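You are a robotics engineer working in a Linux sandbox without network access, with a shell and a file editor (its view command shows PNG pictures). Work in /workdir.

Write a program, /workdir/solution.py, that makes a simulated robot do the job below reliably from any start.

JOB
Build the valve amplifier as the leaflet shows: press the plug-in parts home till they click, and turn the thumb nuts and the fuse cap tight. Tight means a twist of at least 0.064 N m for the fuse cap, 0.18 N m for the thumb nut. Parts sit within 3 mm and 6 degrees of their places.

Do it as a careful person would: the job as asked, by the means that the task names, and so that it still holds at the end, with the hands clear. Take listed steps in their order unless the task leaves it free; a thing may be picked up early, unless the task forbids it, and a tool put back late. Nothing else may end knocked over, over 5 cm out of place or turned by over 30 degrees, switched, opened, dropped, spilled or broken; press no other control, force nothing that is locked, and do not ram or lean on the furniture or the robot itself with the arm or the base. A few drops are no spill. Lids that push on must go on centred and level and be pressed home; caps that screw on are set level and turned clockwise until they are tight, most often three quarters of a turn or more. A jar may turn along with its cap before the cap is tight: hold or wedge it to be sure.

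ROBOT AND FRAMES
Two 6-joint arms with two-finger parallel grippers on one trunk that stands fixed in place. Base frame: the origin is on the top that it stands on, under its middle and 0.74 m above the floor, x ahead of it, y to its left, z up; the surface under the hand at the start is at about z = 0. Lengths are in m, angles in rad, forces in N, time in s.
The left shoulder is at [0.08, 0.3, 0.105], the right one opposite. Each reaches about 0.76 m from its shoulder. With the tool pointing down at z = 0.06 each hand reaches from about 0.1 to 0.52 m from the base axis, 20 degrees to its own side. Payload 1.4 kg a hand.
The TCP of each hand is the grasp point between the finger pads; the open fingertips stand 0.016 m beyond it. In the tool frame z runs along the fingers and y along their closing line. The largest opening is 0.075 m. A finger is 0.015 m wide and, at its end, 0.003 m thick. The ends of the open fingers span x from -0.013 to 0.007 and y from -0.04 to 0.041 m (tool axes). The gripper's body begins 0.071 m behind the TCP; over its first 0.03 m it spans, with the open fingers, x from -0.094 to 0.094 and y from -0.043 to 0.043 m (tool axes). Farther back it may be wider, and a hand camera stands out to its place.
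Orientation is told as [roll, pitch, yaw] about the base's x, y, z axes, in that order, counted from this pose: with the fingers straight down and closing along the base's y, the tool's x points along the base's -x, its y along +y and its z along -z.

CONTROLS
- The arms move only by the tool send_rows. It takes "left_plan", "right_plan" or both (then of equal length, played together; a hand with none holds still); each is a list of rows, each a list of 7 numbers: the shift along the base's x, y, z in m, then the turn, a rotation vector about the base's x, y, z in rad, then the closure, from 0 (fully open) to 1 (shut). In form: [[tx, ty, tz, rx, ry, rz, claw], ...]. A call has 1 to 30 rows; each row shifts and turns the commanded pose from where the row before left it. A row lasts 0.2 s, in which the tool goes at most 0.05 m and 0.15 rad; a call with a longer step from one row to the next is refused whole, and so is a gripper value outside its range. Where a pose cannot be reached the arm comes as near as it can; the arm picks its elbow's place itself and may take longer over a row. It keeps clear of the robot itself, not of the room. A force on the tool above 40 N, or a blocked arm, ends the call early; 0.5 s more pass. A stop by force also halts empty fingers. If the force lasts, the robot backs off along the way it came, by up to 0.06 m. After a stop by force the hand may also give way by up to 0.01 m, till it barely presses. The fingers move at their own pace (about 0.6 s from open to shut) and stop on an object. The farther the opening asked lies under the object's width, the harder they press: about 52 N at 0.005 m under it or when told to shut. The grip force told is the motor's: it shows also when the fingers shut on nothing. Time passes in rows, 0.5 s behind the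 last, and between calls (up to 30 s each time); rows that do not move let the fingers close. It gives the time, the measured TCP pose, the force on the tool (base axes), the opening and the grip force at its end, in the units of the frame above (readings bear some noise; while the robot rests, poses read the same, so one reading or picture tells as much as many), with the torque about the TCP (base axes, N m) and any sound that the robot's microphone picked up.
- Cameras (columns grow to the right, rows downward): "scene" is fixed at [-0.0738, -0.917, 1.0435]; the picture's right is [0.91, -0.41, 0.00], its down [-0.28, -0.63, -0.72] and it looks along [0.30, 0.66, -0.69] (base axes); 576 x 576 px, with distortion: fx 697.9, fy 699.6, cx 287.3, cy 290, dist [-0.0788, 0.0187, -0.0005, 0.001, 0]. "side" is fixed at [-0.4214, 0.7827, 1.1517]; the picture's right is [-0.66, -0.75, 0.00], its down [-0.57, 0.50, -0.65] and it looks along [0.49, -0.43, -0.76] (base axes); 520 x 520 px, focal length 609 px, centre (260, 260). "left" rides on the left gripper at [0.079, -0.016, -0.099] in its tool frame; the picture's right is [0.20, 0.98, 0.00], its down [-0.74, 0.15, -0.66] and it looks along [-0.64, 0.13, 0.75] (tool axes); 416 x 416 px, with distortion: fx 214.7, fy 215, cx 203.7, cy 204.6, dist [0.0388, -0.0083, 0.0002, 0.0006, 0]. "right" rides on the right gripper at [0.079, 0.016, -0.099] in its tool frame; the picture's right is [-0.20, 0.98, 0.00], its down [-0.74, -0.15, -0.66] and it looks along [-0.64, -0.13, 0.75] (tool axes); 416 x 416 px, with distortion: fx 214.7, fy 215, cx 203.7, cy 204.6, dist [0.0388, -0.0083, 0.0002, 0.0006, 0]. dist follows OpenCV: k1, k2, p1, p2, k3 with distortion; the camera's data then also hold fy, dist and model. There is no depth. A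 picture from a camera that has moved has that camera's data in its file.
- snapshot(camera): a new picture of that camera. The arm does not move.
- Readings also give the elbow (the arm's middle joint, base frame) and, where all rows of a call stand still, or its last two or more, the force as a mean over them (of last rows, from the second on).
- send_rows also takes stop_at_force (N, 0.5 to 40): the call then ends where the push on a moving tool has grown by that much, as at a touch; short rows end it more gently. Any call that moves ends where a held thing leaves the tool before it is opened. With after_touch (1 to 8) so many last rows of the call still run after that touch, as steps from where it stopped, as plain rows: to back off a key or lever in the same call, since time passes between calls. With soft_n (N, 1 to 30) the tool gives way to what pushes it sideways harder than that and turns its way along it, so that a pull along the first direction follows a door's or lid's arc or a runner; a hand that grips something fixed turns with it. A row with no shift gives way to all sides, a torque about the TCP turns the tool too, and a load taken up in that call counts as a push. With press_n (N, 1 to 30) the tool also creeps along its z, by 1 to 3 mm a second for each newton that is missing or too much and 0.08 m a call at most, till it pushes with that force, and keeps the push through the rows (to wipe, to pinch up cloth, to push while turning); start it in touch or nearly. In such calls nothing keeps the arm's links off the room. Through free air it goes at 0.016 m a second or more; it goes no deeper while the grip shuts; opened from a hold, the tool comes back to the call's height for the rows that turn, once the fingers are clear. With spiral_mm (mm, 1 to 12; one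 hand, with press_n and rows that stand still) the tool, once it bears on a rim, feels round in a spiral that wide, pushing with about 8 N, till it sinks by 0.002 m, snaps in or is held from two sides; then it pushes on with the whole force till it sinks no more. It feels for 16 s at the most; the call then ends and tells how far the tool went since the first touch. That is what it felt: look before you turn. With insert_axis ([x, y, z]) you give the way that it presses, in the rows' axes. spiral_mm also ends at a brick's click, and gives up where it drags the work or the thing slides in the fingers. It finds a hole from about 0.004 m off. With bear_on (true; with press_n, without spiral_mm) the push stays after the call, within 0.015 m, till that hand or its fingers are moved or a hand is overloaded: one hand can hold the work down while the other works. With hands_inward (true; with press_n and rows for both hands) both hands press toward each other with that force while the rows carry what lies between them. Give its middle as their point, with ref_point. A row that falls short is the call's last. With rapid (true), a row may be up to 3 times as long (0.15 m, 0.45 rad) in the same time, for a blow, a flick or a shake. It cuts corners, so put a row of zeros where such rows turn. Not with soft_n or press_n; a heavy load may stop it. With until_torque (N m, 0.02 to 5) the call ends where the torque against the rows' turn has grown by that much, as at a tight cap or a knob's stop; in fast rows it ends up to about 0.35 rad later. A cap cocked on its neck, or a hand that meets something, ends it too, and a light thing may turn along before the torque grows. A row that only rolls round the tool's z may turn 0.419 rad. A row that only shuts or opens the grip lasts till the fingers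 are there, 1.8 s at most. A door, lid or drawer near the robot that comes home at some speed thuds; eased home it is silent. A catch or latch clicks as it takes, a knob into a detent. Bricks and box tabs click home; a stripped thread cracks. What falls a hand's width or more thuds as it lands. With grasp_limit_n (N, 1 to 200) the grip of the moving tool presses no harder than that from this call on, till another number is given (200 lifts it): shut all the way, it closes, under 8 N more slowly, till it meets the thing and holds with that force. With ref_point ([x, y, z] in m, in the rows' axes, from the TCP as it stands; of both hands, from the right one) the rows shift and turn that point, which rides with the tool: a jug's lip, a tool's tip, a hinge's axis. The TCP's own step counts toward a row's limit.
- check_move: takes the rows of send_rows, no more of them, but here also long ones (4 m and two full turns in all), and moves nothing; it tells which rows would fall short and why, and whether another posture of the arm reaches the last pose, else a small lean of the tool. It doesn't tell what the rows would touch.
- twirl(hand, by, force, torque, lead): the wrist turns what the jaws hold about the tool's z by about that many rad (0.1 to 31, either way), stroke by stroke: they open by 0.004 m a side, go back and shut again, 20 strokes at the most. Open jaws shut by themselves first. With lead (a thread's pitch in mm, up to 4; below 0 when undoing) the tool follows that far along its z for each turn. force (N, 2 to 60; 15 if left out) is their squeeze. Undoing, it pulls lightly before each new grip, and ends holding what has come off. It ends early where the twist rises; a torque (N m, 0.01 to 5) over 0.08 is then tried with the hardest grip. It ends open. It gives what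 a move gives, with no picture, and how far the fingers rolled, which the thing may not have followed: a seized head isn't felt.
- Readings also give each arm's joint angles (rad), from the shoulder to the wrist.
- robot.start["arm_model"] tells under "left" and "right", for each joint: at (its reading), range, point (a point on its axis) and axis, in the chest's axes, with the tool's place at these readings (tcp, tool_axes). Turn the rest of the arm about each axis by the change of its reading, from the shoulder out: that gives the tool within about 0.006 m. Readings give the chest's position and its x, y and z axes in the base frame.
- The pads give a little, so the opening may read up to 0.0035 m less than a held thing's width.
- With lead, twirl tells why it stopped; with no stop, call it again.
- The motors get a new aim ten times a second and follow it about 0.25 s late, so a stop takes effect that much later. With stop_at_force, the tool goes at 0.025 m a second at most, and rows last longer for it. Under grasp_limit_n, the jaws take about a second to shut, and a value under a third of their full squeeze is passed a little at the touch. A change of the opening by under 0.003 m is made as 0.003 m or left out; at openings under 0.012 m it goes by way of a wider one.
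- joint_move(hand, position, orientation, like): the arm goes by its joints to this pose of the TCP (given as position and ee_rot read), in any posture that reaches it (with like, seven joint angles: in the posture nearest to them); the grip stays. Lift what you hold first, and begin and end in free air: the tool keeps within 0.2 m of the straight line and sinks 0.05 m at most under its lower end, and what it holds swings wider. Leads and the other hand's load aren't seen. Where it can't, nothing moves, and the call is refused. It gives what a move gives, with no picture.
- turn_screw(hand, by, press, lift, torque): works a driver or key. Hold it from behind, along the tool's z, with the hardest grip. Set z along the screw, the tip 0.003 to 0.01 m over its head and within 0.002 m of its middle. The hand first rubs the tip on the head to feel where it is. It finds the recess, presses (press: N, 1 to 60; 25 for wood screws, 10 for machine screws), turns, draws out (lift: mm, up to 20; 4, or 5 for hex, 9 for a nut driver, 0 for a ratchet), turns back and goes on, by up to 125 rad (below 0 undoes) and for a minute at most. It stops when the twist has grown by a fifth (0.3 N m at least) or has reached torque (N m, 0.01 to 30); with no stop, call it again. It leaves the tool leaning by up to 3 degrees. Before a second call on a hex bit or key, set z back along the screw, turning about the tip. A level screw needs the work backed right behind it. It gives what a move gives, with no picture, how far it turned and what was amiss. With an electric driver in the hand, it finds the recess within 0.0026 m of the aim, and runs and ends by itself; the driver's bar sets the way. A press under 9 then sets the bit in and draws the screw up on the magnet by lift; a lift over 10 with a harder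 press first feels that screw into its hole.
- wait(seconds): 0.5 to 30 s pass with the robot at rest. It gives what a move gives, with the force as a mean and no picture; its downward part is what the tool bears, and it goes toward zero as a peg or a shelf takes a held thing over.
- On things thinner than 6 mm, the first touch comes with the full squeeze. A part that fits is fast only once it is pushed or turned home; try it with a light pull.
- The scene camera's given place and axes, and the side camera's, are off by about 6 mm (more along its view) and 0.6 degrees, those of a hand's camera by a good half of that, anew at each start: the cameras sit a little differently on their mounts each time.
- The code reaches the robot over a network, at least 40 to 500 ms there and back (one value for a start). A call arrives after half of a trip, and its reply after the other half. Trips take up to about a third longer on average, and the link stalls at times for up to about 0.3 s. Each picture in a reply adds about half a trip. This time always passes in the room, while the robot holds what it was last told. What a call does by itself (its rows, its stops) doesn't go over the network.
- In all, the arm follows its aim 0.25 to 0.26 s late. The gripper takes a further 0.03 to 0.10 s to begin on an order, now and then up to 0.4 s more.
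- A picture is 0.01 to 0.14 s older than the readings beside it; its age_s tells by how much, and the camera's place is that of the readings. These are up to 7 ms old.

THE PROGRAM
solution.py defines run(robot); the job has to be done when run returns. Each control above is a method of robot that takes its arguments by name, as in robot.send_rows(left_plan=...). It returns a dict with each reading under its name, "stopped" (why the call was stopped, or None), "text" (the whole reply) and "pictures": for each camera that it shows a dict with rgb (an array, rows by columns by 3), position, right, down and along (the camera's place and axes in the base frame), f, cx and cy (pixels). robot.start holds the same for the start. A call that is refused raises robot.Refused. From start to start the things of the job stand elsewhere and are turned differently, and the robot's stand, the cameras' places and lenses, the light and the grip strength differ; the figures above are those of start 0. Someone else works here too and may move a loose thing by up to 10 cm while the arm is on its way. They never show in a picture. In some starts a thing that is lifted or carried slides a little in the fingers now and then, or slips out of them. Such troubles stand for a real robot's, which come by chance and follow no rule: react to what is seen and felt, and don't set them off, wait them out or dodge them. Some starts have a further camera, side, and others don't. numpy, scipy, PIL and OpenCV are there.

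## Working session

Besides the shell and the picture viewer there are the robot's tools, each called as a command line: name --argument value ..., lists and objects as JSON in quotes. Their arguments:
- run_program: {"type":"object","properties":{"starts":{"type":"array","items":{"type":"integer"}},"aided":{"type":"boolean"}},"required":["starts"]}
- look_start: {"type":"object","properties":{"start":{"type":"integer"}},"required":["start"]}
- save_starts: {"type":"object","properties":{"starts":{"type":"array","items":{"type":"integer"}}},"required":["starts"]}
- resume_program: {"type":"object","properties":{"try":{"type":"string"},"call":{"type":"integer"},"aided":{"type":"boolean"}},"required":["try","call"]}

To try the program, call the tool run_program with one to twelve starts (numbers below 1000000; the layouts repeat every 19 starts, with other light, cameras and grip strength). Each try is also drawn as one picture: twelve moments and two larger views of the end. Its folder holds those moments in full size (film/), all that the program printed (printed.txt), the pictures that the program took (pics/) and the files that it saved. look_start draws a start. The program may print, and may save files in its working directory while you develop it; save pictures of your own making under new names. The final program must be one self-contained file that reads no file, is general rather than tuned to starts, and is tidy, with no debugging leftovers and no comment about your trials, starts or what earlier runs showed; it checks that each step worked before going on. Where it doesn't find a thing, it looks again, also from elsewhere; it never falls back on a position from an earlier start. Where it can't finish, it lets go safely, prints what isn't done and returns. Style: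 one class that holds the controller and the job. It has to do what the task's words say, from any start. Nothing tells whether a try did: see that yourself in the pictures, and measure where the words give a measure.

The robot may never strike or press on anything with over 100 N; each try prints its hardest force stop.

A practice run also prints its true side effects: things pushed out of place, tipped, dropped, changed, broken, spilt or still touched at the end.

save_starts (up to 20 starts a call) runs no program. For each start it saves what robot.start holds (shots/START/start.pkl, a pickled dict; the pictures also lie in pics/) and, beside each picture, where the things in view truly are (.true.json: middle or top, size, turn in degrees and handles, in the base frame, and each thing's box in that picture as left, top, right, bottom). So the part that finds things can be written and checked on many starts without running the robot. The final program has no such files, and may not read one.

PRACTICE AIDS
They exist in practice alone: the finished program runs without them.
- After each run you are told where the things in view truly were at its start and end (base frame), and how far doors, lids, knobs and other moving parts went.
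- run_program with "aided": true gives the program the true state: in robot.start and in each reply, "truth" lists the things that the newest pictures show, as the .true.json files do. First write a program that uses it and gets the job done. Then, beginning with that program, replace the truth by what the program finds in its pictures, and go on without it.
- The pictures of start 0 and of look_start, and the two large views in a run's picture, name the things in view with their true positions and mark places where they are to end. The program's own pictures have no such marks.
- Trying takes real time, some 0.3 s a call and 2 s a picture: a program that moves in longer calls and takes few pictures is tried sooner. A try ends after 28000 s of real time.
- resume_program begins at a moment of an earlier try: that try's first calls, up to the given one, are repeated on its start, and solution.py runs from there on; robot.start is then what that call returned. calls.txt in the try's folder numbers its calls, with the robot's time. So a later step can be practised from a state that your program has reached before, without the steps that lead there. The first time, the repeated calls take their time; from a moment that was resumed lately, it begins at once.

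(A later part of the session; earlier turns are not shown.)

View /workdir/v/b.png

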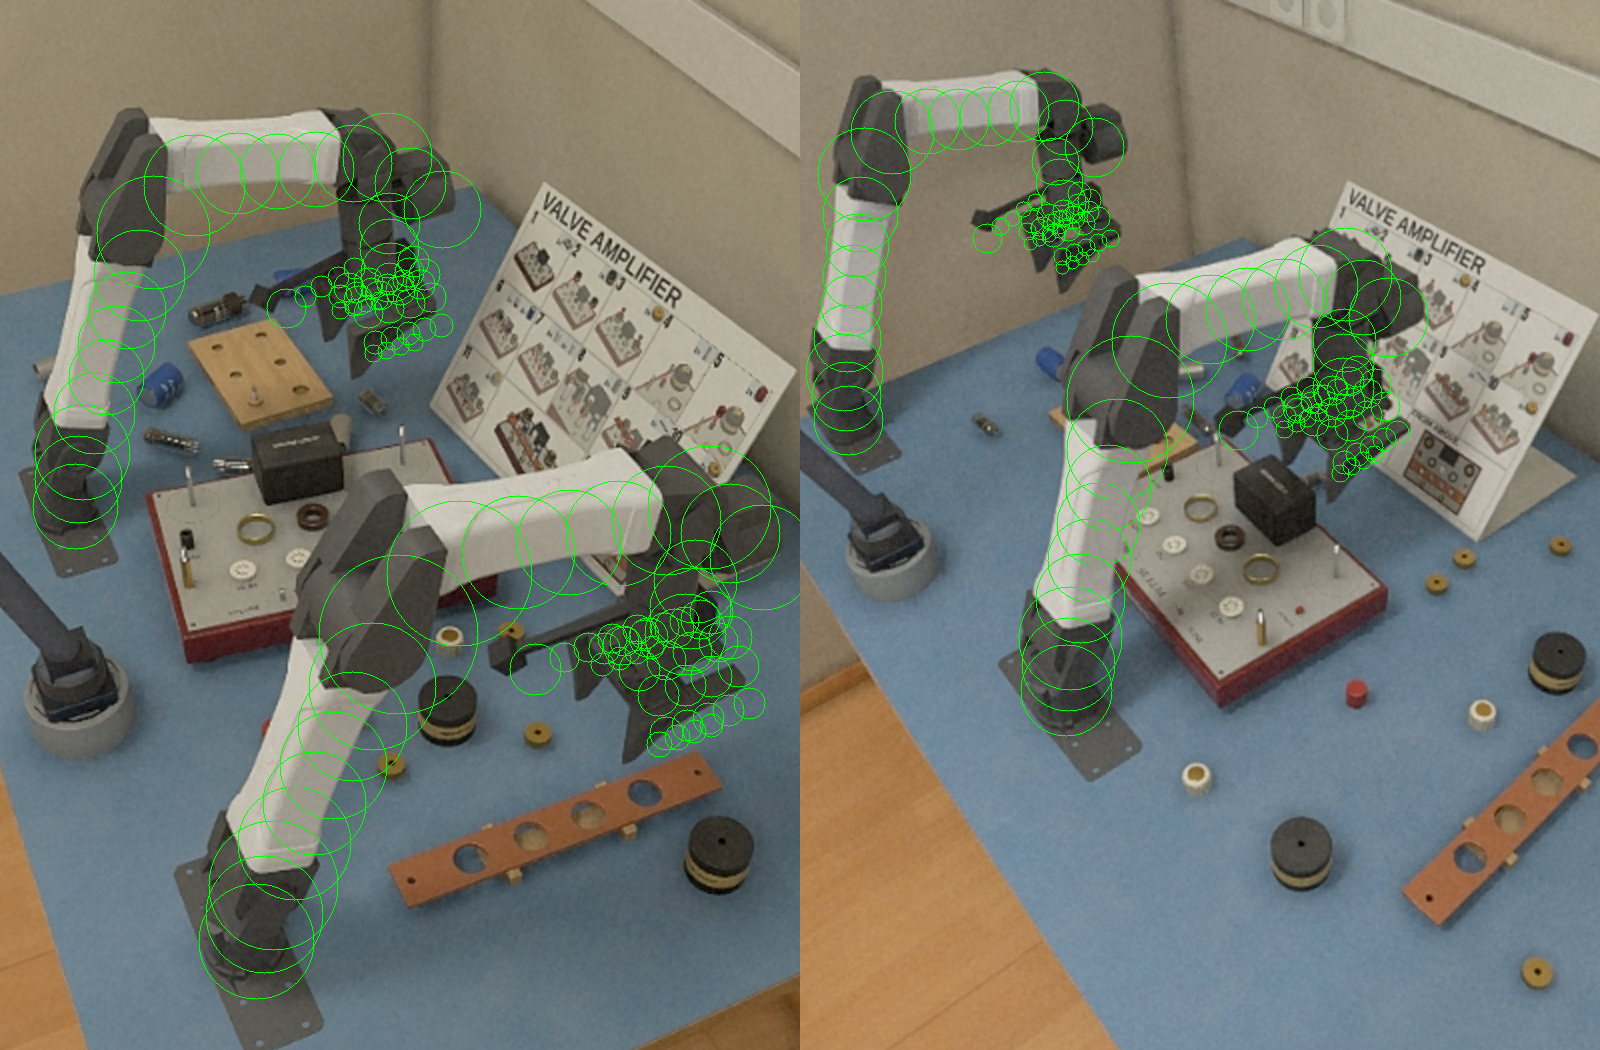

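```bash
cd /workdir; ls -la . src dev runs; cat src/00_head.py src/10_geometry.py
```

```text
.:
total 44
drwxr-xr-x  9 agent agent 4096 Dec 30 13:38 .
drwxr-xr-x 22 root  root  4096 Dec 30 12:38 ..
drwxr-xr-x  2 agent agent 4096 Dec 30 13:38 dev
drwxr-xr-x  2 agent agent 4096 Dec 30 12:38 pics
drwxr-xr-x  8 agent agent 4096 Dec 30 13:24 runs
drwxr-xr-x 21 agent agent 4096 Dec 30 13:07 shots
-rw-r--r--  1 agent agent 6494 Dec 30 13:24 solution.py
drwxr-xr-x  2 agent agent 4096 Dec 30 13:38 src
drwxr-xr-x  3 agent agent 4096 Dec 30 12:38 start0
drwxr-xr-x  2 agent agent 4096 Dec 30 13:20 v

dev:
total 60464
drwxr-xr-x 2 agent agent     4096 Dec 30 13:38 .
drwxr-xr-x 9 agent agent     4096 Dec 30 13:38 ..
-rw-r--r-- 1 agent agent     2531 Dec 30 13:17 ba0.py
-rw-r--r-- 1 agent agent     1483 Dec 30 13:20 ba1.py
-rw-r--r-- 1 agent agent     1414 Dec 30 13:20 ba2.py
-rw-r--r-- 1 agent agent      937 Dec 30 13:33 cal16.pkl
-rw-r--r-- 1 agent agent      937 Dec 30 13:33 cal17.pkl
-rw-r--r-- 1 agent agent      937 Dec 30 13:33 cal18.pkl
-rw-r--r-- 1 agent agent      893 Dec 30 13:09 e1.py
-rw-r--r-- 1 agent agent     1553 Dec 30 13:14 e2.py
-rw-r--r-- 1 agent agent     3023 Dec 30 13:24 e3.py
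-rw-r--r-- 1 agent agent      904 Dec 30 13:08 geo.py
-rw-r--r-- 1 agent agent     2850 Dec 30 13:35 hull.py
-rw-r--r-- 1 agent agent 60265287 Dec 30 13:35 hullv.pkl
-rw-r--r-- 1 agent agent     2612 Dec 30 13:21 kin1.py
-rw-r--r-- 1 agent agent     3749 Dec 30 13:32 kin2.py
-rw-r--r-- 1 agent agent     2668 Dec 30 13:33 kin3.py
-rw-r--r-- 1 agent agent     3113 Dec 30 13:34 kin4.py
-rw-r--r-- 1 agent agent     3471 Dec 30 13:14 lib0.py
-rw-r--r-- 1 agent agent      526 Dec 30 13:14 mosaic.py
-rw-r--r-- 1 agent agent  1454878 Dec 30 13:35 occ.npy
-rw-r--r-- 1 agent agent     9722 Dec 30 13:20 poses18.pkl
-rw-r--r-- 1 agent agent    10676 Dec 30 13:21 poses18b.pkl
-rw-r--r-- 1 agent agent      592 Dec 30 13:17 sheet.py
-rw-r--r-- 1 agent agent      628 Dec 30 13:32 t1.py
-rw-r--r-- 1 agent agent      925 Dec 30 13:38 t2.py
-rw-r--r-- 1 agent agent    60649 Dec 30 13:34 views.pkl
-rw-r--r-- 1 agent agent     6663 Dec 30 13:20 vis0.py
-rw-r--r-- 1 agent agent      728 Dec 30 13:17 zoom.py

runs:
total 32
drwxr-xr-x 8 agent agent 4096 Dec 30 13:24 .
drwxr-xr-x 9 agent agent 4096 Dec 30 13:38 ..
drwxr-xr-x 3 agent agent 4096 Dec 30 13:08 002_start2
drwxr-xr-x 4 agent agent 4096 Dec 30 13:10 003_start9
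drwxr-xr-x 4 agent agent 4096 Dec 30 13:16 004_start18
drwxr-xr-x 4 agent agent 4096 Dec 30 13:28 005_start16
drwxr-xr-x 4 agent agent 4096 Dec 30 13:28 005_start17
drwxr-xr-x 4 agent agent 4096 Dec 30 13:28 005_start18

src:
total 20
drwxr-xr-x 2 agent agent 4096 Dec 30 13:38 .
drwxr-xr-x 9 agent agent 4096 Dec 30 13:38 ..
-rw-r--r-- 1 agent agent  285 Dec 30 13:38 00_head.py
-rw-r--r-- 1 agent agent 6785 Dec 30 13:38 10_geometry.py
"""Builds the valve amplifier of the leaflet with two arms."""
import itertools
import math
from types import SimpleNamespace as Record

import cv2
import numpy as np
from scipy.spatial.distance import cdist
from scipy.spatial.transform import Rotation

MM = .001
DEG = math.pi / 180

# ---------------------------------------------------------------- rigid motions

X, Y, Z = np.eye(3)


def pose(R=None, p=(0, 0, 0)):
    T = np.eye(4)
    if R is not None:
        T[:3, :3] = R
    T[:3, 3] = p
    return T


def shift(x=0., y=0., z=0.):
    return pose(None, (x, y, z))


def turn(axis, angle):
    return pose(cv2.Rodrigues(np.asarray(axis, float) * angle)[0])


def inverse(T):
    return pose(T[:3, :3].T, -T[:3, :3].T @ T[:3, 3])


def from_twist(d):
    """Pose from a rotation vector and a shift."""
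    return pose(cv2.Rodrigues(np.array(d[:3], float))[0], d[3:])


def to_twist(T):
    return np.r_[Rotation.from_matrix(T[:3, :3]).as_rotvec(), T[:3, 3]]


def apply(T, points):
    return np.asarray(points) @ T[:3, :3].T + T[:3, 3]


def unit(v):
    return v / (np.linalg.norm(v, axis=-1, keepdims=True) + 1e-12)


def along(axis, origin, side=X):
    """Pose at origin whose z is axis and whose x lies as near to side as it can."""
    z = unit(np.asarray(axis, float))
    y = np.cross(z, side)
    y = unit(y if np.linalg.norm(y) > .05 else np.cross(z, np.roll(side, 1)))
    return pose(np.c_[np.cross(y, z), y, z], origin)


def planar(x, y, yaw):
    return shift(x, y) @ turn(Z, yaw)


def angle_between(a, b):
    return math.acos(np.clip(unit(a) @ unit(b), -1, 1))


# ---------------------------------------------------------------- the arms

HANDS = ("left", "right")
OTHER = {"left": "right", "right": "left"}
SIDE = {"left": 1, "right": -1}
ROOT = {hand: np.array([.06, .3 * SIDE[hand], .105]) for hand in HANDS}
DOWN = pose(np.diag([-1., 1, -1]))      # the tool, fingers down, at no roll, pitch or yaw
UPPER_ARM, FOREARM, WRIST, CRANK = .264, .2522, .0737, .2402
TCP = shift(.044, 0, .1666)             # seen from the last joint
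OPEN = .075
# Joints: base turn, shoulder, elbow, wrist pitch, wrist swing, roll.
JOINT_AXES = np.array([Z, Y, Y, Y, -X, Z])
JOINT_STEPS = np.array([[0, 0, 0], [.02, 0, 0], [0, 0, UPPER_ARM], [0, 0, FOREARM],
                        [0, 0, WRIST], [0, 0, 0]])
JOINT_ZERO = np.array([0, 0, -CRANK, CRANK, 0, 0])
LOWER = np.array([-2.3, -1.2, .55, -1.5, -1.3, -2.02])
UPPER = np.array([2.3, 1.9, 2.95, 1.52, 1.3, 2.02])
BACKLASH = np.array([1.7, .6, 0, 0, 1.2, .6]) * 1e-3
CROSS = np.array([np.cross(np.eye(3), axis) for axis in JOINT_AXES])


def link_frames(root, q):
    """Frames of the six links and of the tool for joint angles q (..., 6)."""
    angle = (np.asarray(q) + JOINT_ZERO)[..., None, None]
    steps = np.zeros(angle.shape[:-2] + (4, 4))
    steps[..., :3, :3] = np.eye(3) + np.sin(angle) * CROSS + (1 - np.cos(angle)) * (CROSS @ CROSS)
    steps[..., :3, 3] = JOINT_STEPS
    steps[..., 3, 3] = 1
    frames = [root @ steps[..., 0, :, :]]
    for j in range(1, 6):
        frames.append(frames[-1] @ steps[..., j, :, :])
    return np.stack(frames + [frames[-1] @ TCP], -3)


def joint_angles(root, T):
    """Elbow-up joint angles for tool poses T (..., 4, 4); NaN where out of reach."""
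    T = inverse(root) @ T @ inverse(TCP)
    w, tool_x, tool_z = T[..., :3, 3], T[..., :3, 0], T[..., :3, 2]
    base = np.arctan2(w[..., 1], w[..., 0])
    out = np.stack([np.cos(base), np.sin(base), 0 * base], -1)
    left = np.cross(Z, out)
    swing = np.arcsin(np.clip((tool_z * left).sum(-1), -1, 1))
    pitch = np.arctan2((tool_z * out).sum(-1), tool_z[..., 2]) % (2 * np.pi)
    a = np.hypot(w[..., 0], w[..., 1]) - .02 - WRIST * np.sin(pitch)
    b = w[..., 2] - WRIST * np.cos(pitch)
    c = (a * a + b * b - UPPER_ARM ** 2 - FOREARM ** 2) / (2 * UPPER_ARM * FOREARM)
    bend = np.arccos(np.where(abs(c) <= 1, c, np.nan))
    shoulder = np.arctan2(a, b) - np.arctan2(FOREARM * np.sin(bend), UPPER_ARM + FOREARM * c)
    zero_x = out * np.cos(pitch)[..., None] - Z * np.sin(pitch)[..., None]
    roll = np.arctan2((tool_x * np.cross(tool_z, zero_x)).sum(-1), (tool_x * zero_x).sum(-1))
    return np.stack([base, shoulder, bend + CRANK, pitch - shoulder - bend - CRANK, swing, roll], -1)


def joint_lines(frames):
    """Direction of, and a point on, each joint's axis."""
    return np.einsum("...jab,jb->...ja", frames[..., :6, :3, :3], JOINT_AXES), frames[..., :6, :3, 3]


def gravity_load(root, q):
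    """Moment of the hand's weight about each joint, per newton."""
    frames = link_frames(root, q)
    axes, points = joint_lines(frames)
    middle = frames[..., 5, :3, 3] + .04 * frames[..., 5, :3, 2]
    return (axes * np.cross(middle[..., None, :] - points, -Z)).sum(-1)


def joint_margin(q):
    """How far the nearest joint is from its limit; negative beyond it or out of reach."""
    return np.nan_to_num(np.minimum(q - LOWER, UPPER - q).min(-1), nan=-1)


# The robot as balls: rows of x, y, z, radius in mm.
FINGER_SECTIONS = [(13, -5, 5, 3.4), (7, -11, 6, 4.5), (0, -17, 6, 6), (-8, -25, 7, 8),  # z, x from,
                   (-17, -34, 7, 10.5), (-28, -45, 8, 14), (-41, -60, 9, 20), (-57, -94, 10, 26)]  # to, thickness


def finger_balls():
    balls = []
    for z, x0, x1, thick in FINGER_SECTIONS:
        count = int(np.clip((x1 - x0) / thick + 1, 3, 6))
        balls += [(x, thick / 2, z, thick / 2 + .5) for x in np.linspace(x0 + thick / 2, x1 - thick / 2, count)]
    return np.array(balls) * MM


def hand_balls(hand):
    y = -16 * SIDE[hand]
    palm = [(x, side, -80, 17) for x in (-80, -55, -30, -5) for side in (-29, 0, 29)]
    motor = [(-44, 0, z, 33) for z in (-105, -135, -165)] + [(-78, side, -102, 18) for side in (-15, 15)]
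    camera = [(83, y, -104, 21)] + [(x, y * (x + 44) / 127, -134 + (x + 44) * .22, 12) for x in (0, 20, 40, 60)]
    return np.array(palm + motor + camera) * MM


FINGER_BALLS = finger_balls()
HAND_BALLS = {hand: hand_balls(hand) for hand in HANDS}
LINK_BALLS = np.array([  # link, then a ball in its frame
    (0, 0, 0, -70, 48), (0, 10, 0, -35, 48), (1, 0, 0, 0, 52), (1, 0, 0, 50, 44), (1, 0, 0, 95, 40),
    (1, 0, 0, 135, 40), (1, 0, 0, 175, 40), (1, 0, 0, 215, 46), (2, 0, 0, 0, 56), (2, -35, 0, 50, 50),
    (2, -33, 0, 95, 40), (2, -22, 0, 135, 38), (2, -12, 0, 175, 38), (2, -5, 0, 215, 40), (3, 0, 0, 0, 46),
    (3, -25, 0, 35, 38), (3, -62, 0, 74, 42)])


def robot_balls(hand, frames, width, load=None):
    """Centres (..., n, 3) and radii of the balls of an arm: links, hand, fingers, then the load."""
    finger = FINGER_BALLS + [0, width / 2, 0, 0]
    tool = np.vstack([HAND_BALLS[hand], finger, finger * [1, -1, 1, 1]] + ([] if load is None else [load]))
    links = frames[..., LINK_BALLS[:, 0], :3, :]
    on_links = np.einsum("...nab,nb->...na", links[..., :3], LINK_BALLS[:, 1:4] * MM) + links[..., 3]
    on_tool = tool[:, :3] @ np.swapaxes(frames[..., 6, :3, :3], -1, -2) + frames[..., 6, None, :3, 3]
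    return np.concatenate([on_links, on_tool], -2), np.r_[LINK_BALLS[:, 4] * MM, tool[:, 3]]
```

```bash
cd /workdir; cat dev/vis0.py; cat dev/kin4.py
```

```text
"""first edge tracker, for measuring the chassis"""
import numpy as np, cv2, math
from scipy.spatial.transform import Rotation as Rot
class Lens:
    def __init__(s,p):
        s.f=np.array([p['f'],p.get('fy',p['f'])]); s.c=np.array([p['cx'],p['cy']]); s.d=np.array(p.get('dist',[0]*5),float)
    def proj(s,X):
        z=np.maximum(X[...,2:],1e-3); n=np.clip(X[...,:2]/z,-1.8,1.8); x,y=n[...,0],n[...,1]; r2=x*x+y*y
        k1,k2,p1,p2,k3=s.d; g=1+r2*(k1+r2*(k2+r2*k3))
        return np.stack([x*g+2*p1*x*y+p2*(r2+2*x*x),y*g+p1*(r2+2*y*y)+2*p2*x*y],-1)*s.f+s.c
    def rays(s,uv):
        K=np.array([[s.f[0],0,s.c[0]],[0,s.f[1],s.c[1]],[0,0,1]])
        n=cv2.undistortPoints(np.asarray(uv,float).reshape(-1,1,2),K,s.d).reshape(-1,2)
        return np.c_[n,np.ones(len(n))]
def T_of(R,p):
    T=np.eye(4);T[:3,:3]=R;T[:3,3]=p;return T
def inv(T): return T_of(T[:3,:3].T,-T[:3,:3].T@T[:3,3])
def exp6(d): return T_of(Rot.from_rotvec(d[:3]).as_matrix(),d[3:])
def log6(T): return np.r_[Rot.from_matrix(T[:3,:3]).as_rotvec(),T[:3,3]]
def camT(p):
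    R=np.array([p['right'],p['down'],p['along']],float).T; u,_,v=np.linalg.svd(R); return T_of(u@v,p['position'])
def ap(T,P): return P@T[:3,:3].T+T[:3,3]
COL=dict(plate=(160,150,130),red=(95,30,25),redside=(60,22,26),white=(215,205,175),whiteside=(135,125,100),brass=(140,120,55),brassside=(105,88,38),
 brown=(75,48,33),brownside=(48,32,22),black=(45,42,37),blackside=(26,24,19),steel=(150,140,120),steelside=(115,107,90),gold=(170,125,50),goldside=(130,92,35),mat=(80,100,110))
G0=dict(px=160,py=109,pz=53,bx=165,by=115,bz=51,b0=6,s1=90,s2=30,sy=-46,sr=13,sz=60,rx=64,ry=12,rr=20,ri=18,rz=62,orr=16,oi=8.5,oz=62,
 fx=-137,fr=7,fi=3.5,fz=72,tx=120,ty=77,tr=3,tz=106,qx=148,qr=5.5,qz=88,q2=106,kx=59,ky=-93,kz=67,mx=45,m0=47,m1=107,mz=110)
def model(g):
    g=type('G',(),{k:v/1e3 for k,v in g.items()})
    tubes=[];z=g.pz
    for s in (-1,1):
        tubes+=[(s*g.s1,g.sy,0,g.sr,z,g.sz,'white'),(s*g.s2,g.sy,0,g.sr,z,g.sz,'white'),(s*g.rx,g.ry,g.ri,g.rr,z,g.rz,'brass'),
          (s*g.tx,g.ty,0,g.tr,z,g.tz,'steel'),(s*g.qx,g.sy,0,g.qr,z,g.qz,'gold'),(s*g.qx,g.sy,0,g.tr,g.qz,g.q2,'steel'),(s*g.kx,g.ky,0,g.tr,z,g.kz,'steel')]
    tubes+=[(0,g.ry,g.oi,g.orr,z,g.oz,'brown'),(g.fx,g.ry,0,g.fr,z,g.fz,'black')]
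    boxes=[((-g.px,-g.py,z-.0001),(g.px,g.py,z),'plate'),((-g.bx,-g.by,g.b0),(g.bx,g.by,g.bz),'red'),((-g.mx,g.m0,z),(g.mx,g.m1,g.mz),'black')]
    return tubes,boxes
def cast(tubes,boxes,o,d):
    """nearest hit: depth, colour"""
    best=np.where(d[:,2]<0,-o[2]/np.minimum(d[:,2],-1e-9),9.); col=np.tile(COL['mat'],(len(d),1)).astype(float)
    def put(t,ok,c):
        m=ok&(t>0)&(t<best); best[m]=t[m]; col[m]=c
    a=d[:,0]**2+d[:,1]**2+1e-12
    for x,y,ri,ro,z0,z1,c in tubes:
        ox,oy=o[0]-x,o[1]-y; b=(ox*d[:,0]+oy*d[:,1])/a
        t=(z1-o[2])/d[:,2]; r=np.hypot(ox+t*d[:,0],oy+t*d[:,1]); put(t,(r<ro)&(r>=ri),COL[c])
        for rr,sg in ((ro,-1),(ri,1)):
            if rr==0: continue
            D=b*b-(ox*ox+oy*oy-rr*rr)/a; t=-b+sg*np.sqrt(np.maximum(D,0)); z=o[2]+t*d[:,2]
            put(t,(D>0)&(z>z0)&(z<z1),COL[c+'side'])
    for lo,hi,c in boxes:
        t0=(np.array(lo)-o)/d; t1=(np.array(hi)-o)/d; n=np.minimum(t0,t1); t=n.max(1); hit=t<np.maximum(t0,t1).min(1)
        top=n.argmax(1)==2; put(t,hit&top,COL[c]); put(t,hit&~top,COL.get(c+'side',COL[c]))
    return best,col
def edges(tubes,boxes,o):
    P=[];T=[]
    for x,y,ri,ro,z0,z1,c in tubes:
        for r in (ri,ro):
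            if r==0: continue
            n={'white':28,'brass':36,'brown':28,'black':16}.get(c,8); a=np.arange(n)*2*np.pi/n
            for z in (z0,z1):
                P.append(np.c_[x+r*np.cos(a),y+r*np.sin(a),np.full(n,z)]);T.append(np.c_[-np.sin(a),np.cos(a),0*a])
        dd=math.hypot(o[0]-x,o[1]-y)
        if c in('steel','gold','black'):
            n=8 if c!='black' else 5
            for s in (-1,1):
                a=math.atan2(o[1]-y,o[0]-x)+s*math.acos(min(1,ro/dd))
                P.append(np.c_[np.full(n,x+ro*math.cos(a)),np.full(n,y+ro*math.sin(a)),z0+(z1-z0)*(np.arange(n)+.5)/n]);T.append(np.tile([0,0,1.],(n,1)))
    for lo,hi,c in boxes:
        B=np.array([lo,hi])
        for ax in range(3):
            n={'plate':(64,44,0),'red':(40,28,5),'black':(14,10,10)}[c][ax]
            for i in (0,1):
                for j in (0,1):
                    if c=='plate' and ((ax==0 and j==0) or (ax==1 and i==0)): continue
                    p=np.zeros((n,3)); p[:,ax]=B[0,ax]+(B[1,ax]-B[0,ax])*(.05+.9*(np.arange(n)+.5)/max(n,1)); p[:,(ax+1)%3]=B[i,(ax+1)%3]; p[:,(ax+2)%3]=B[j,(ax+2)%3]
                    P.append(p);T.append(np.tile(np.eye(3)[ax],(n,1)))
    return np.vstack(P),np.vstack(T)
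def sample(img,uv):
    return cv2.remap(img,uv[...,0].astype(np.float32),uv[...,1].astype(np.float32),cv2.INTER_LINEAR,borderMode=cv2.BORDER_REPLICATE)
def match(img,mask,L,Tc,M,rng):
    """Tc camera in model frame. returns idx, normals, measured uv, weights"""
    o=Tc[:3,3]; P,T=edges(*M,o); W=inv(Tc); X=ap(W,P); uv=L.proj(X); t=L.proj(ap(W,P+T*1e-4))-uv
    n=np.c_[-t[:,1],t[:,0]]/(np.linalg.norm(t,axis=1)[:,None]+1e-12)
    h,w=mask.shape
    ok=(X[:,2]>.03)&(uv>3).all(1)&(uv<[w-4,h-4]).all(1)&(np.hypot(X[:,0],X[:,1])<1.5*X[:,2]); i=np.nonzero(ok)[0]
    i=i[mask[uv[i,1].astype(int),uv[i,0].astype(int)]>0]
    c=[];z=[]
    for s in (-1.,0,1.):
        d=L.rays(uv[i]+s*n[i])@Tc[:3,:3].T; zz,cc=cast(*M,o,d); c.append(cc);z.append(zz)
    D=c[2]-c[0]; keep=(z[1]>X[i,2]-.0015)&(np.linalg.norm(D,axis=1)>25)
    i=i[keep];D=D[keep]; mag=np.linalg.norm(D,axis=1); D=D/mag[:,None]
    s=np.arange(-rng-1,rng+1.01,.5)
    pr=sample(img,uv[i,None]+s[None,:,None]*n[i,None]); g3=(pr[:,2:]-pr[:,:-2]); s=s[1:-1]
    g=np.einsum('nsk,nk->ns',g3,D); g=g-.5*np.sqrt(np.maximum((g3**2).sum(2)-g*g,0))
    pk=(g[:,1:-1]>=g[:,2:])&(g[:,1:-1]>g[:,:-2])
    sc=np.where(pk,np.minimum(g[:,1:-1],mag[:,None]*.35)*np.exp(-.5*(s[1:-1]/rng)**2),0); k=sc.argmax(1)+1; a=np.arange(len(i))
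    gm,g0,gp=g[a,k-1],g[a,k],g[a,k+1]; off=s[k]+.5*.5*(gm-gp)/np.minimum(gm-2*g0+gp,-1e-6)
    good=sc.max(1)>3
    return i[good],P[i[good]],n[i[good]],(uv[i]+off[:,None]*n[i])[good],np.clip(g0[good]/15,0,1)
def jac(L,X,n):
    z=X[:,2]; g=np.c_[n*L.f/z[:,None],-(n*L.f*X[:,:2]).sum(1)/z**2]
    return np.c_[np.cross(X,g),g]
def track(img,mask,L,Tc,M,ranges=(12,8,5,3,2,2)):
    for r in ranges:
        i,P,n,m,w=match(img,mask,L,Tc,M,r)
        for it in range(4):
            X=ap(inv(Tc),P); e=((m-L.proj(X))*n).sum(1); ww=w/(1+(e/(r*.25))**2); J=jac(L,X,n)
            d=np.linalg.solve(J.T@(J*ww[:,None])+np.diag([100]*3+[1e4]*3),J.T@(ww*e)); Tc=Tc@inv(exp6(d))
    return Tc,(i,P,n,m,w,e)
from kin2 import *
import os
def views(n,ch):
    Lg=pickle.load(open(f'../runs/005_start{n}/log.pkl','rb')); Tch=T_of(rz(np.radians(ch[2])),[ch[0],ch[1],0]); cal=pickle.load(open(f'cal{n}.pkl','rb')); out=[]
    for h in BASE:
        V=[l for l in Lg if l[0]=='chassis' and l[1]==h]; P=[l[2]['pictures'][h] for l in V]; L=Lens(P[0])
        o=[l[2]['pictures'][h]['rgb'] for l in Lg if l[0]=='open' and l[1]==h][0]
        mask=(cv2.GaussianBlur(o.max(2),(0,0),1)>.6*np.median(o[:150].max(2))).astype(np.uint8); mask[320:]=0; mask[:155]=1; mask=cv2.erode(mask,np.ones((9,9)))
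        qprev=None
        for l,p in zip(V,P):
            q=(qread(h,l[3][h+'_joint angles'])+ik(h,l[3][h+'_position'],rpy2R(l[3][h+'_ee_rot'])))/2; img=cv2.GaussianBlur(p['rgb'].astype(np.float32),(0,0),.6)
            Tc,(i,PP,nn,m,w,e)=track(img,mask,L,inv(Tch)@T_of(*fk(h,q+cal[h][0])[::-1])@cal[h][2],M,(16,12,8,5,3,2,2))
            J=jac(L,ap(inv(Tc),PP),nn); ww=w/(1+(e/.5)**2); H=J.T@(J*ww[:,None])/ww.sum()
            if (w*(abs(e)<.7)).mean()>.58: out.append((h,q,Tc,np.linalg.cholesky(H).T,tau(h,q),cal[h][1],np.sign(q-qprev) if qprev is not None else 0*q))
            qprev=q
    return Tch,out
def fk2(hand,l,q):
    az,q2,q4,q5,sw,roll=q
    f=q2+q4-0.2402; pitch=q2+q4+q5
    r=0.02+(0.264+l[0])*math.sin(q2)+(0.2522+l[1])*math.sin(f)+(0.0737+l[2])*math.sin(pitch)
    z=(0.264+l[0])*math.cos(q2)+(0.2522+l[1])*math.cos(f)+(0.0737+l[2])*math.cos(pitch)
    R=rz(az)@ry(pitch)@rx(-sw)@rz(roll)
    return BASE[hand]+rz(az)@[r+l[3],l[4],z]+R@[0.044,0,0.1666],R
if not os.path.exists('views.pkl'): pickle.dump({n:views(n,ch) for n,ch in ((18,(.311,.03,-89)),(16,(.32,-.07,-90)),(17,(.258,.012,71)))},open('views.pkl','wb'))
D=pickle.load(open('views.pkl','rb'))
SG=dict(off=[.05]*6,cam=[.01]*3+[.005]*3,base=[.01]*3+[.005]*3,comp=[1e-6,.004,.004,.02,.02,.02],lash=[.01]*6,gl=[1e-6]+[.01]*5,gain=[.02]*6,tool=[.03]*3+[.005]*3)
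SG['sh']=[1e-6]*3+[.01]*3;SG['len']=[.003]*6
for use in (('off','cam','base','lash'),('off','cam','lash','sh'),('off','cam','lash','sh','comp'),('off','cam','lash','sh','len'),('off','cam','lash','base','gl','gain','len','comp')):
  print(use)
  for n,(Tch,data) in D.items():
    sg=np.concatenate([SG[u] for u in use]); N=len(sg)
    def res(x):
        Tc=Tch@T_of(rz(x[0]*.005),[x[1]*.0003,x[2]*.0003,x[3]*.003]); r=[]
        for h,q,p,U,t,C,dq in data:
            y=(x[5:5+N] if h=='left' else x[5+N:])*sg; y={**{k:np.zeros(6) for k in SG},**dict(zip(use,y.reshape(-1,6)))}
            p=p.copy(); p[:3,3]=(p[:3,3]-[0,0,.053])*(1+x[4]*.005)+[0,0,.053]
            B=T_of(np.eye(3),BASE[h])
            r.append(U@log6(inv(B@exp6(y['base']+y['sh'])@inv(B)@T_of(*fk2(h,y['len'],q+y['off']+y['comp']*t+y['lash']*dq+y['gl']*np.tanh(t/.03)+y['gain']*(q-[0,0,1.5,1,0,0]))[::-1])@C@exp6(y['cam']))@Tc@p)/.1)
        return np.r_[np.ravel(r),x]
    s=least_squares(res,np.zeros(5+2*N),method='lm'); r=s.fun[:6*len(data)].reshape(-1,6)*.1
    print('  ',n,'px rms %.2f'%np.sqrt((r**2).sum(1).mean()),'cost %.0f'%(2*s.cost),'ch',s.x[:5],'L',(s.x[5:5+N]*sg)[-6:]*1e3,'R',(s.x[5+N:]*sg)[-6:]*1e3)
```

```bash
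cd /workdir; cat dev/lib0.py dev/e3.py; cat dev/sheet.py dev/zoom.py dev/geo.py; ls shots/18 shots/18/pics; head -c 1800 shots/18/pics/*scene.true.json
```

```text
import numpy as np, cv2, pickle, json, time, math
from scipy.spatial.transform import Rotation as Rot
R0=np.diag([-1.,1,-1])
def rot(ax,a): return Rot.from_rotvec(np.asarray(ax,float)*a).as_matrix()
def rx(a): return rot([1,0,0],a)
def ry(a): return rot([0,1,0],a)
def rz(a): return rot([0,0,1],a)
def rpy2R(r): return Rot.from_euler('xyz',r).as_matrix()@R0
def R2rpy(R): return Rot.from_matrix(R@R0.T).as_euler('xyz')
BASE={'left':np.array([.06,.3,.105]),'right':np.array([.06,-.3,.105])}
def ik(hand,p,R):
    w=np.asarray(p)-0.1666*R[:,2]-0.044*R[:,0]-BASE[hand]
    az=math.atan2(w[1],w[0]); r=math.hypot(w[0],w[1])-0.02
    M=rz(-az)@R
    z=M[:,2]
    sw=math.asin(np.clip(z[1],-1,1)); pitch=math.atan2(z[0],z[2])%(2*math.pi)
    a,b=r-0.0737*math.sin(pitch),w[2]-0.0737*math.cos(pitch)
    d=math.hypot(a,b); L1,L2=0.264,0.2522
    c=(d*d-L1*L1-L2*L2)/(2*L1*L2)
    if abs(c)>1: return None
    e=math.acos(c); q2=math.atan2(a,b)-math.atan2(L2*math.sin(e),L1+L2*c)
    q4=e+0.2402; q5=pitch-q2-q4
    N=(ry(pitch)@rx(-sw)).T@M
    roll=math.atan2(N[1,0],N[0,0])
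    q=np.array([az,q2,q4,q5,sw,roll])
    return q
LO=np.array([-2.5,-1.53,0.25,-1.536,-1.53,-2.05]);HI=np.array([2.5,2.05,3.05,1.536,1.53,2.05])
def ok(q,m=0.03): return q is not None and np.all(q>LO+m) and np.all(q<HI-m)
class Rb:
    def __init__(s,robot):
        s.r=robot; s.last=robot.start; s.claw={'left':0,'right':0}; s.log=[]
    def pose(s,h): return np.array(s.last[h+'_position']),rpy2R(s.last[h+'_ee_rot'])
    def rows(s,h,rows,**kw):
        s.last=s.r.send_rows(**{h+'_plan':[list(map(float,r)) for r in rows]},**kw); return s.last
    def move(s,h,p,R,v=0.03,w=0.12,**kw):
        p0,Ra=s.pose(h); d=np.asarray(p)-p0; rv=Rot.from_matrix(R@Ra.T).as_rotvec()
        n=max(1,int(np.ceil(max(np.linalg.norm(d)/v,np.linalg.norm(rv)/w))))
        rows=[[*(d/n),*(rv/n),s.claw[h]]]*n
        for i in range(0,n,30): s.rows(h,rows[i:i+30],**kw)
    def jm(s,h,p,R):
        s.last=s.r.joint_move(hand=h,position=list(map(float,p)),orientation=list(map(float,R2rpy(R))))
    def snap(s,c,tag=''):
        t=time.time(); o=s.r.snapshot(camera=c); s.log.append((tag,c,o,s.last)); return o
    def save(s,name='log.pkl'): pickle.dump(s.log,open(name,'wb'))
def fk(hand,q):
    az,q2,q4,q5,sw,roll=q
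    f=q2+q4-0.2402; pitch=q2+q4+q5
    r=0.02+0.264*math.sin(q2)+0.2522*math.sin(f)+0.0737*math.sin(pitch)
    z=0.264*math.cos(q2)+0.2522*math.cos(f)+0.0737*math.cos(pitch)
    R=rz(az)@ry(pitch)@rx(-sw)@rz(roll)
    return BASE[hand]+[r*math.cos(az),r*math.sin(az),z]+R@[0.044,0,0.1666],R
def qread(hand,j):
    sg=1 if hand=='right' else -1
    return np.array([sg*j[0],j[1],j[3],j[4],-sg*(j[5]-math.pi/2),sg*j[6]])
def look_R(hand,along,up_az):
    """tool rotation so camera looks along `along` """
    pass
def jmove(b,h,q1,settle=True):
    p0,Ra=b.pose(h); q0=ik(h,p0,Ra)
    if q0 is None: q0=qread(h,b.last[h+'_joint angles'])
    n=1
    while True:
        P=[fk(h,q0+(q1-q0)*(0.5-0.5*math.cos(math.pi*k/n))) for k in range(n+1)]
        rows=[[*(B[0]-A[0]),*Rot.from_matrix(B[1]@A[1].T).as_rotvec(),b.claw[h]] for A,B in zip(P,P[1:])]
        r=np.array(rows)
        if np.linalg.norm(r[:,:3],axis=1).max()<.045 and np.linalg.norm(r[:,3:6],axis=1).max()<.14: break
        n+=1
    for i in range(0,n,30): b.rows(h,rows[i:i+30])
CAMP={'left':np.array([.079,-.016,-.099]),'right':np.array([.079,.016,-.099])}
CAMZ={'left':np.array([-.64,.13,.75]),'right':np.array([-.64,-.13,.75])}
def camq(pic,h):
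    return pic['position']
def run(robot):
    t0=time.time(); print('wall start',t0)
    b=Rb(robot); rng=np.random.default_rng(1)
    T=robot.start['truth']; c=np.array(T[0]['centre'])
    cmd={h:ik(h,*b.pose(h)) for h in BASE}
    def go(h,q1,claw=None,hold=0):
        q0=cmd[h]; n=1
        if claw is not None: b.claw[h]=claw
        while True:
            P=[fk(h,q0+(q1-q0)*(0.5-0.5*math.cos(math.pi*k/n))) for k in range(n+1)]
            rows=[[*(B[0]-A[0]),*Rot.from_matrix(B[1]@A[1].T).as_rotvec(),b.claw[h]] for A,B in zip(P,P[1:])]
            r=np.array(rows)
            if np.linalg.norm(r[:,:3],axis=1).max()<.045 and np.linalg.norm(r[:,3:6],axis=1).max()<.14: break
            n+=1
        rows+=[[0]*6+[b.claw[h]]]*hold
        for i in range(0,len(rows),30): b.rows(h,rows[i:i+30])
        cmd[h]=q1.copy()
    def qm(h): return ik(h,*b.pose(h))
    home={'left':np.array([.3,-.1,1.5,1.2,0,0]),'right':np.array([-.3,-.1,1.5,1.2,0,0])}
    for h in BASE: go(h,home[h])
    h='left'
    for k in range(3):
        o=robot.snapshot(camera=h); print('settle',o['pictures'][h]['position'],o['pictures'][h]['along'],o['pictures'][h]['age_s'])
    for j in range(6):
        out=[]
        for s in [1]*5+[-1]*8+[1]*3:
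            q=cmd[h].copy(); q[j]+=s*.005; go(h,q); out.append((qm(h)-cmd[h])*1e3)
        print('joint',j,np.round(np.array(out)[:,j],1)); print('   others',np.round(out[-1],1))
    print('time',time.time()-t0)
    for h in BASE:
        poses=[]
        while len(poses)<14:
            p=np.r_[c[:2]+rng.uniform(-.17,.17,2),rng.uniform(.145,.2)]
            az=math.atan2(p[1]-BASE[h][1],p[0]-BASE[h][0])
            R=rz(az)@ry(rng.uniform(-.7,.35))@rx(rng.uniform(-.35,.35))@rz(rng.uniform(-1.6,1.6))@R0
            q=ik(h,p,R)
            if not ok(q,.06) or q[2]<.6 or p[0]>.46: continue
            cp=p+R@CAMP[h]; d=R@(CAMZ[h]+[.25,0,.2]); hit=cp+d*(.04-cp[2])/d[2]
            if cp[2]<.18 or np.linalg.norm(hit[:2]-c[:2])>.1: continue
            poses.append(q)
        q=cmd[h]
        while poses:
            i=int(np.argmin([np.abs(x-q).max() for x in poses])); q0=q; q=poses.pop(i)
            go(h,q,hold=2); b.snap(h,'chassis'); print(h,np.round((qm(h)-q)*1e3,1),np.sign(q-q0))
        go(h,home[h])
    for h in BASE:
        go(h,np.array([0,-.2,1.3,.55,0,0]))
        for cl in (0,.2,.4,.6,.8,.9,1):
            go(h,cmd[h],cl,4); b.snap(h,'open'); print(cl,b.last[h+'_width'])
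        go(h,cmd[h],0,4)
    # right camera looks at the left hand
    go('right',ik('right',[.36,-.06,.36],rz(.7)@ry(-.9)@R0))
    for cl in (0,.6):
      for az,pit,roll in ((-.6,-1.2,0),(-.6,-1.2,.8),(-.6,-1.2,1.57),(-.6,-1.2,-.8),(-.6,-1.2,-1.57),(-.9,-1.4,-1.57),(-.9,-1.4,0),(-.9,-1.4,1.57),(-.6,-.7,1.57),(-.6,-.7,0),(-.6,-.7,-1.57)):
        q=ik('left',[.40,.06,.27],rz(az)@ry(pit)@rz(roll)@R0)
        if not ok(q): print('skip',az,pit,roll); continue
        go('left',q,cl,3); b.snap('right','hand')
    b.save(); print('wall end',time.time(),time.time()-t0)
import pickle,cv2,numpy as np,sys
def sheet(ims,cols=4,name='/workdir/v/b.png'):
    ims=list(ims)
    while len(ims)%cols: ims.append(ims[0]*0)
    cv2.imwrite(name,np.vstack([np.hstack(ims[i:i+cols]) for i in range(0,len(ims),cols)]))
def lab(im,t):
    im=np.ascontiguousarray(im); cv2.putText(im,str(t),(4,16),0,.5,(0,255,255),1); return im
if __name__=='__main__':
    L=pickle.load(open(sys.argv[1]+'/log.pkl','rb')); idx=eval(sys.argv[2])
    sheet([lab(cv2.resize(L[i][2]['pictures'][L[i][1]]['rgb'][...,::-1],(416,416)),f'{i} {L[i][0]}') for i in idx if i<len(L)])
    print(len(L))
import pickle,cv2,numpy as np,sys
from sheet import *
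def zoom(rgb,box,k=4,grid=True,gam=1):
    x0,y0,x1,y1=box
    im=rgb[y0:y1,x0:x1,::-1]
    if gam!=1: im=(255*(im/255.)**gam).astype(np.uint8)
    im=cv2.resize(im,None,fx=k,fy=k,interpolation=cv2.INTER_CUBIC)
    if grid:
        for x in range((x0+19)//20*20,x1,20):
            X=int((x-x0+.5)*k); cv2.line(im,(X,0),(X,6),(0,255,255)); cv2.putText(im,str(x),(X-12,18),0,.35,(0,255,255))
        for y in range((y0+19)//20*20,y1,20):
            Y=int((y-y0+.5)*k); cv2.line(im,(0,Y),(6,Y),(0,255,255)); cv2.putText(im,str(y),(8,Y+4),0,.35,(0,255,255))
    return im
def pics(run):
    L=pickle.load(open(run+'/log.pkl','rb')); return [l[2]['pictures'][l[1]] for l in L]
import numpy as np, cv2, pickle, json
from scipy.spatial.transform import Rotation as Rot
def load(n): return pickle.load(open(f'/workdir/shots/{n}/start.pkl','rb'))
class Cam:
    def __init__(s,p):
        s.R=np.array([p['right'],p['down'],p['along']],float).T
        u,_,v=np.linalg.svd(s.R); s.R=u@v
        s.p=np.array(p['position'],float)
        s.K=np.array([[p['f'],0,p['cx']],[0,p.get('fy',p['f']),p['cy']],[0,0,1.]])
        s.d=np.array(p.get('dist',[0]*5),float)
        s.rgb=p.get('rgb')
    def proj(s,P):
        P=np.asarray(P,float).reshape(-1,3)
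        return cv2.projectPoints((P-s.p)@s.R,np.zeros(3),np.zeros(3),s.K,s.d)[0].reshape(-1,2)
    def ray(s,uv):
        n=cv2.undistortPoints(np.asarray(uv,float).reshape(-1,1,2),s.K,s.d).reshape(-1,2)
        return np.c_[n,np.ones(len(n))]@s.R.T
    def plane(s,uv,z):
        r=s.ray(uv); return s.p+r*((z-s.p[2])/r[:,2])[:,None]
shots/18:
pics
start.pkl

shots/18/pics:
000_left.json
000_left.png
000_left.true.json
000_right.json
000_right.png
000_right.true.json
000_scene.json
000_scene.png
000_scene.true.json
000_side.json
000_side.png
000_side.true.json
{"time_s": 0.0, "things": [{"name": "amplifier chassis", "centre": [0.311, 0.03, 0.055], "size": [0.33, 0.23, 0.11], "yaw": -89.0, "tilt": 0, "foot_top_z": [0.0, 0.11], "box": [208, 175, 359, 321]}, {"name": "ceramic fuse", "centre": [0.32, 0.28, 0.024], "size": [0.006, 0.006, 0.032], "yaw": -90.0, "tilt": 0, "foot_top_z": [0.008, 0.04]}, {"name": "output transformer", "centre": [0.273, -0.291, 0.021], "size": [0.056, 0.056, 0.042], "yaw": 126.0, "tilt": 0, "foot_top_z": [0.0, 0.042], "box": [235, 137, 258, 164]}, {"name": "output transformer", "centre": [0.576, -0.305, 0.021], "size": [0.056, 0.056, 0.042], "yaw": 153.0, "tilt": 0, "foot_top_z": [0.0, 0.042], "box": [118, 169, 144, 196]}, {"name": "valve guard", "centre": [0.342, -0.403, 0.017], "size": [0.316, 0.046, 0.005], "yaw": 0.0, "tilt": 0, "foot_top_z": [0.014, 0.019], "box": [149, 108, 265, 155]}, {"name": "rectifier valve", "centre": [0.519, 0.06, 0.015], "size": [0.032, 0.032, 0.086], "yaw": 89.0, "tilt": 92, "foot_top_z": [-0.002, 0.033], "box": [187, 277, 208, 312]}, {"name": "fuse cap", "centre": [0.453, -0.174, 0.012], "size": [0.023, 0.023, 0.024], "yaw": -170.0, "tilt": 0, "foot_top_z": [0.0, 0.024], "box": [189, 201, 199, 214]}, {"name": "input valve",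 "centre": [0.243, 0.27, 0.011], "size": [0.022, 0.021, 0.054], "yaw": -17.0, "tilt": 90, "foot_top_z": [0.0, 0.021], "box": [348, 321, 359, 345]}, {"name": "output valve", "centre": [0.438, 0.511, 0.011], "size": [0.022, 0.021, 0.077], "yaw": 16.0, "tilt": 90, "foot_top_z": [0.0, 0.021], "box": [302, 464, 333, 499]}, {"name": "screening can", "centre": [0.143, 0.479, 0.013], "size": [0.027, 0.027, 0.05], "yaw": -168.0, "tilt": 90, "foot_top_z": [0.0, 0.027], "box": [431, 390, 460, 416]}, {"name": "capacitor", "centre": [0.157, 0.338, 0.018], "size": [0
```

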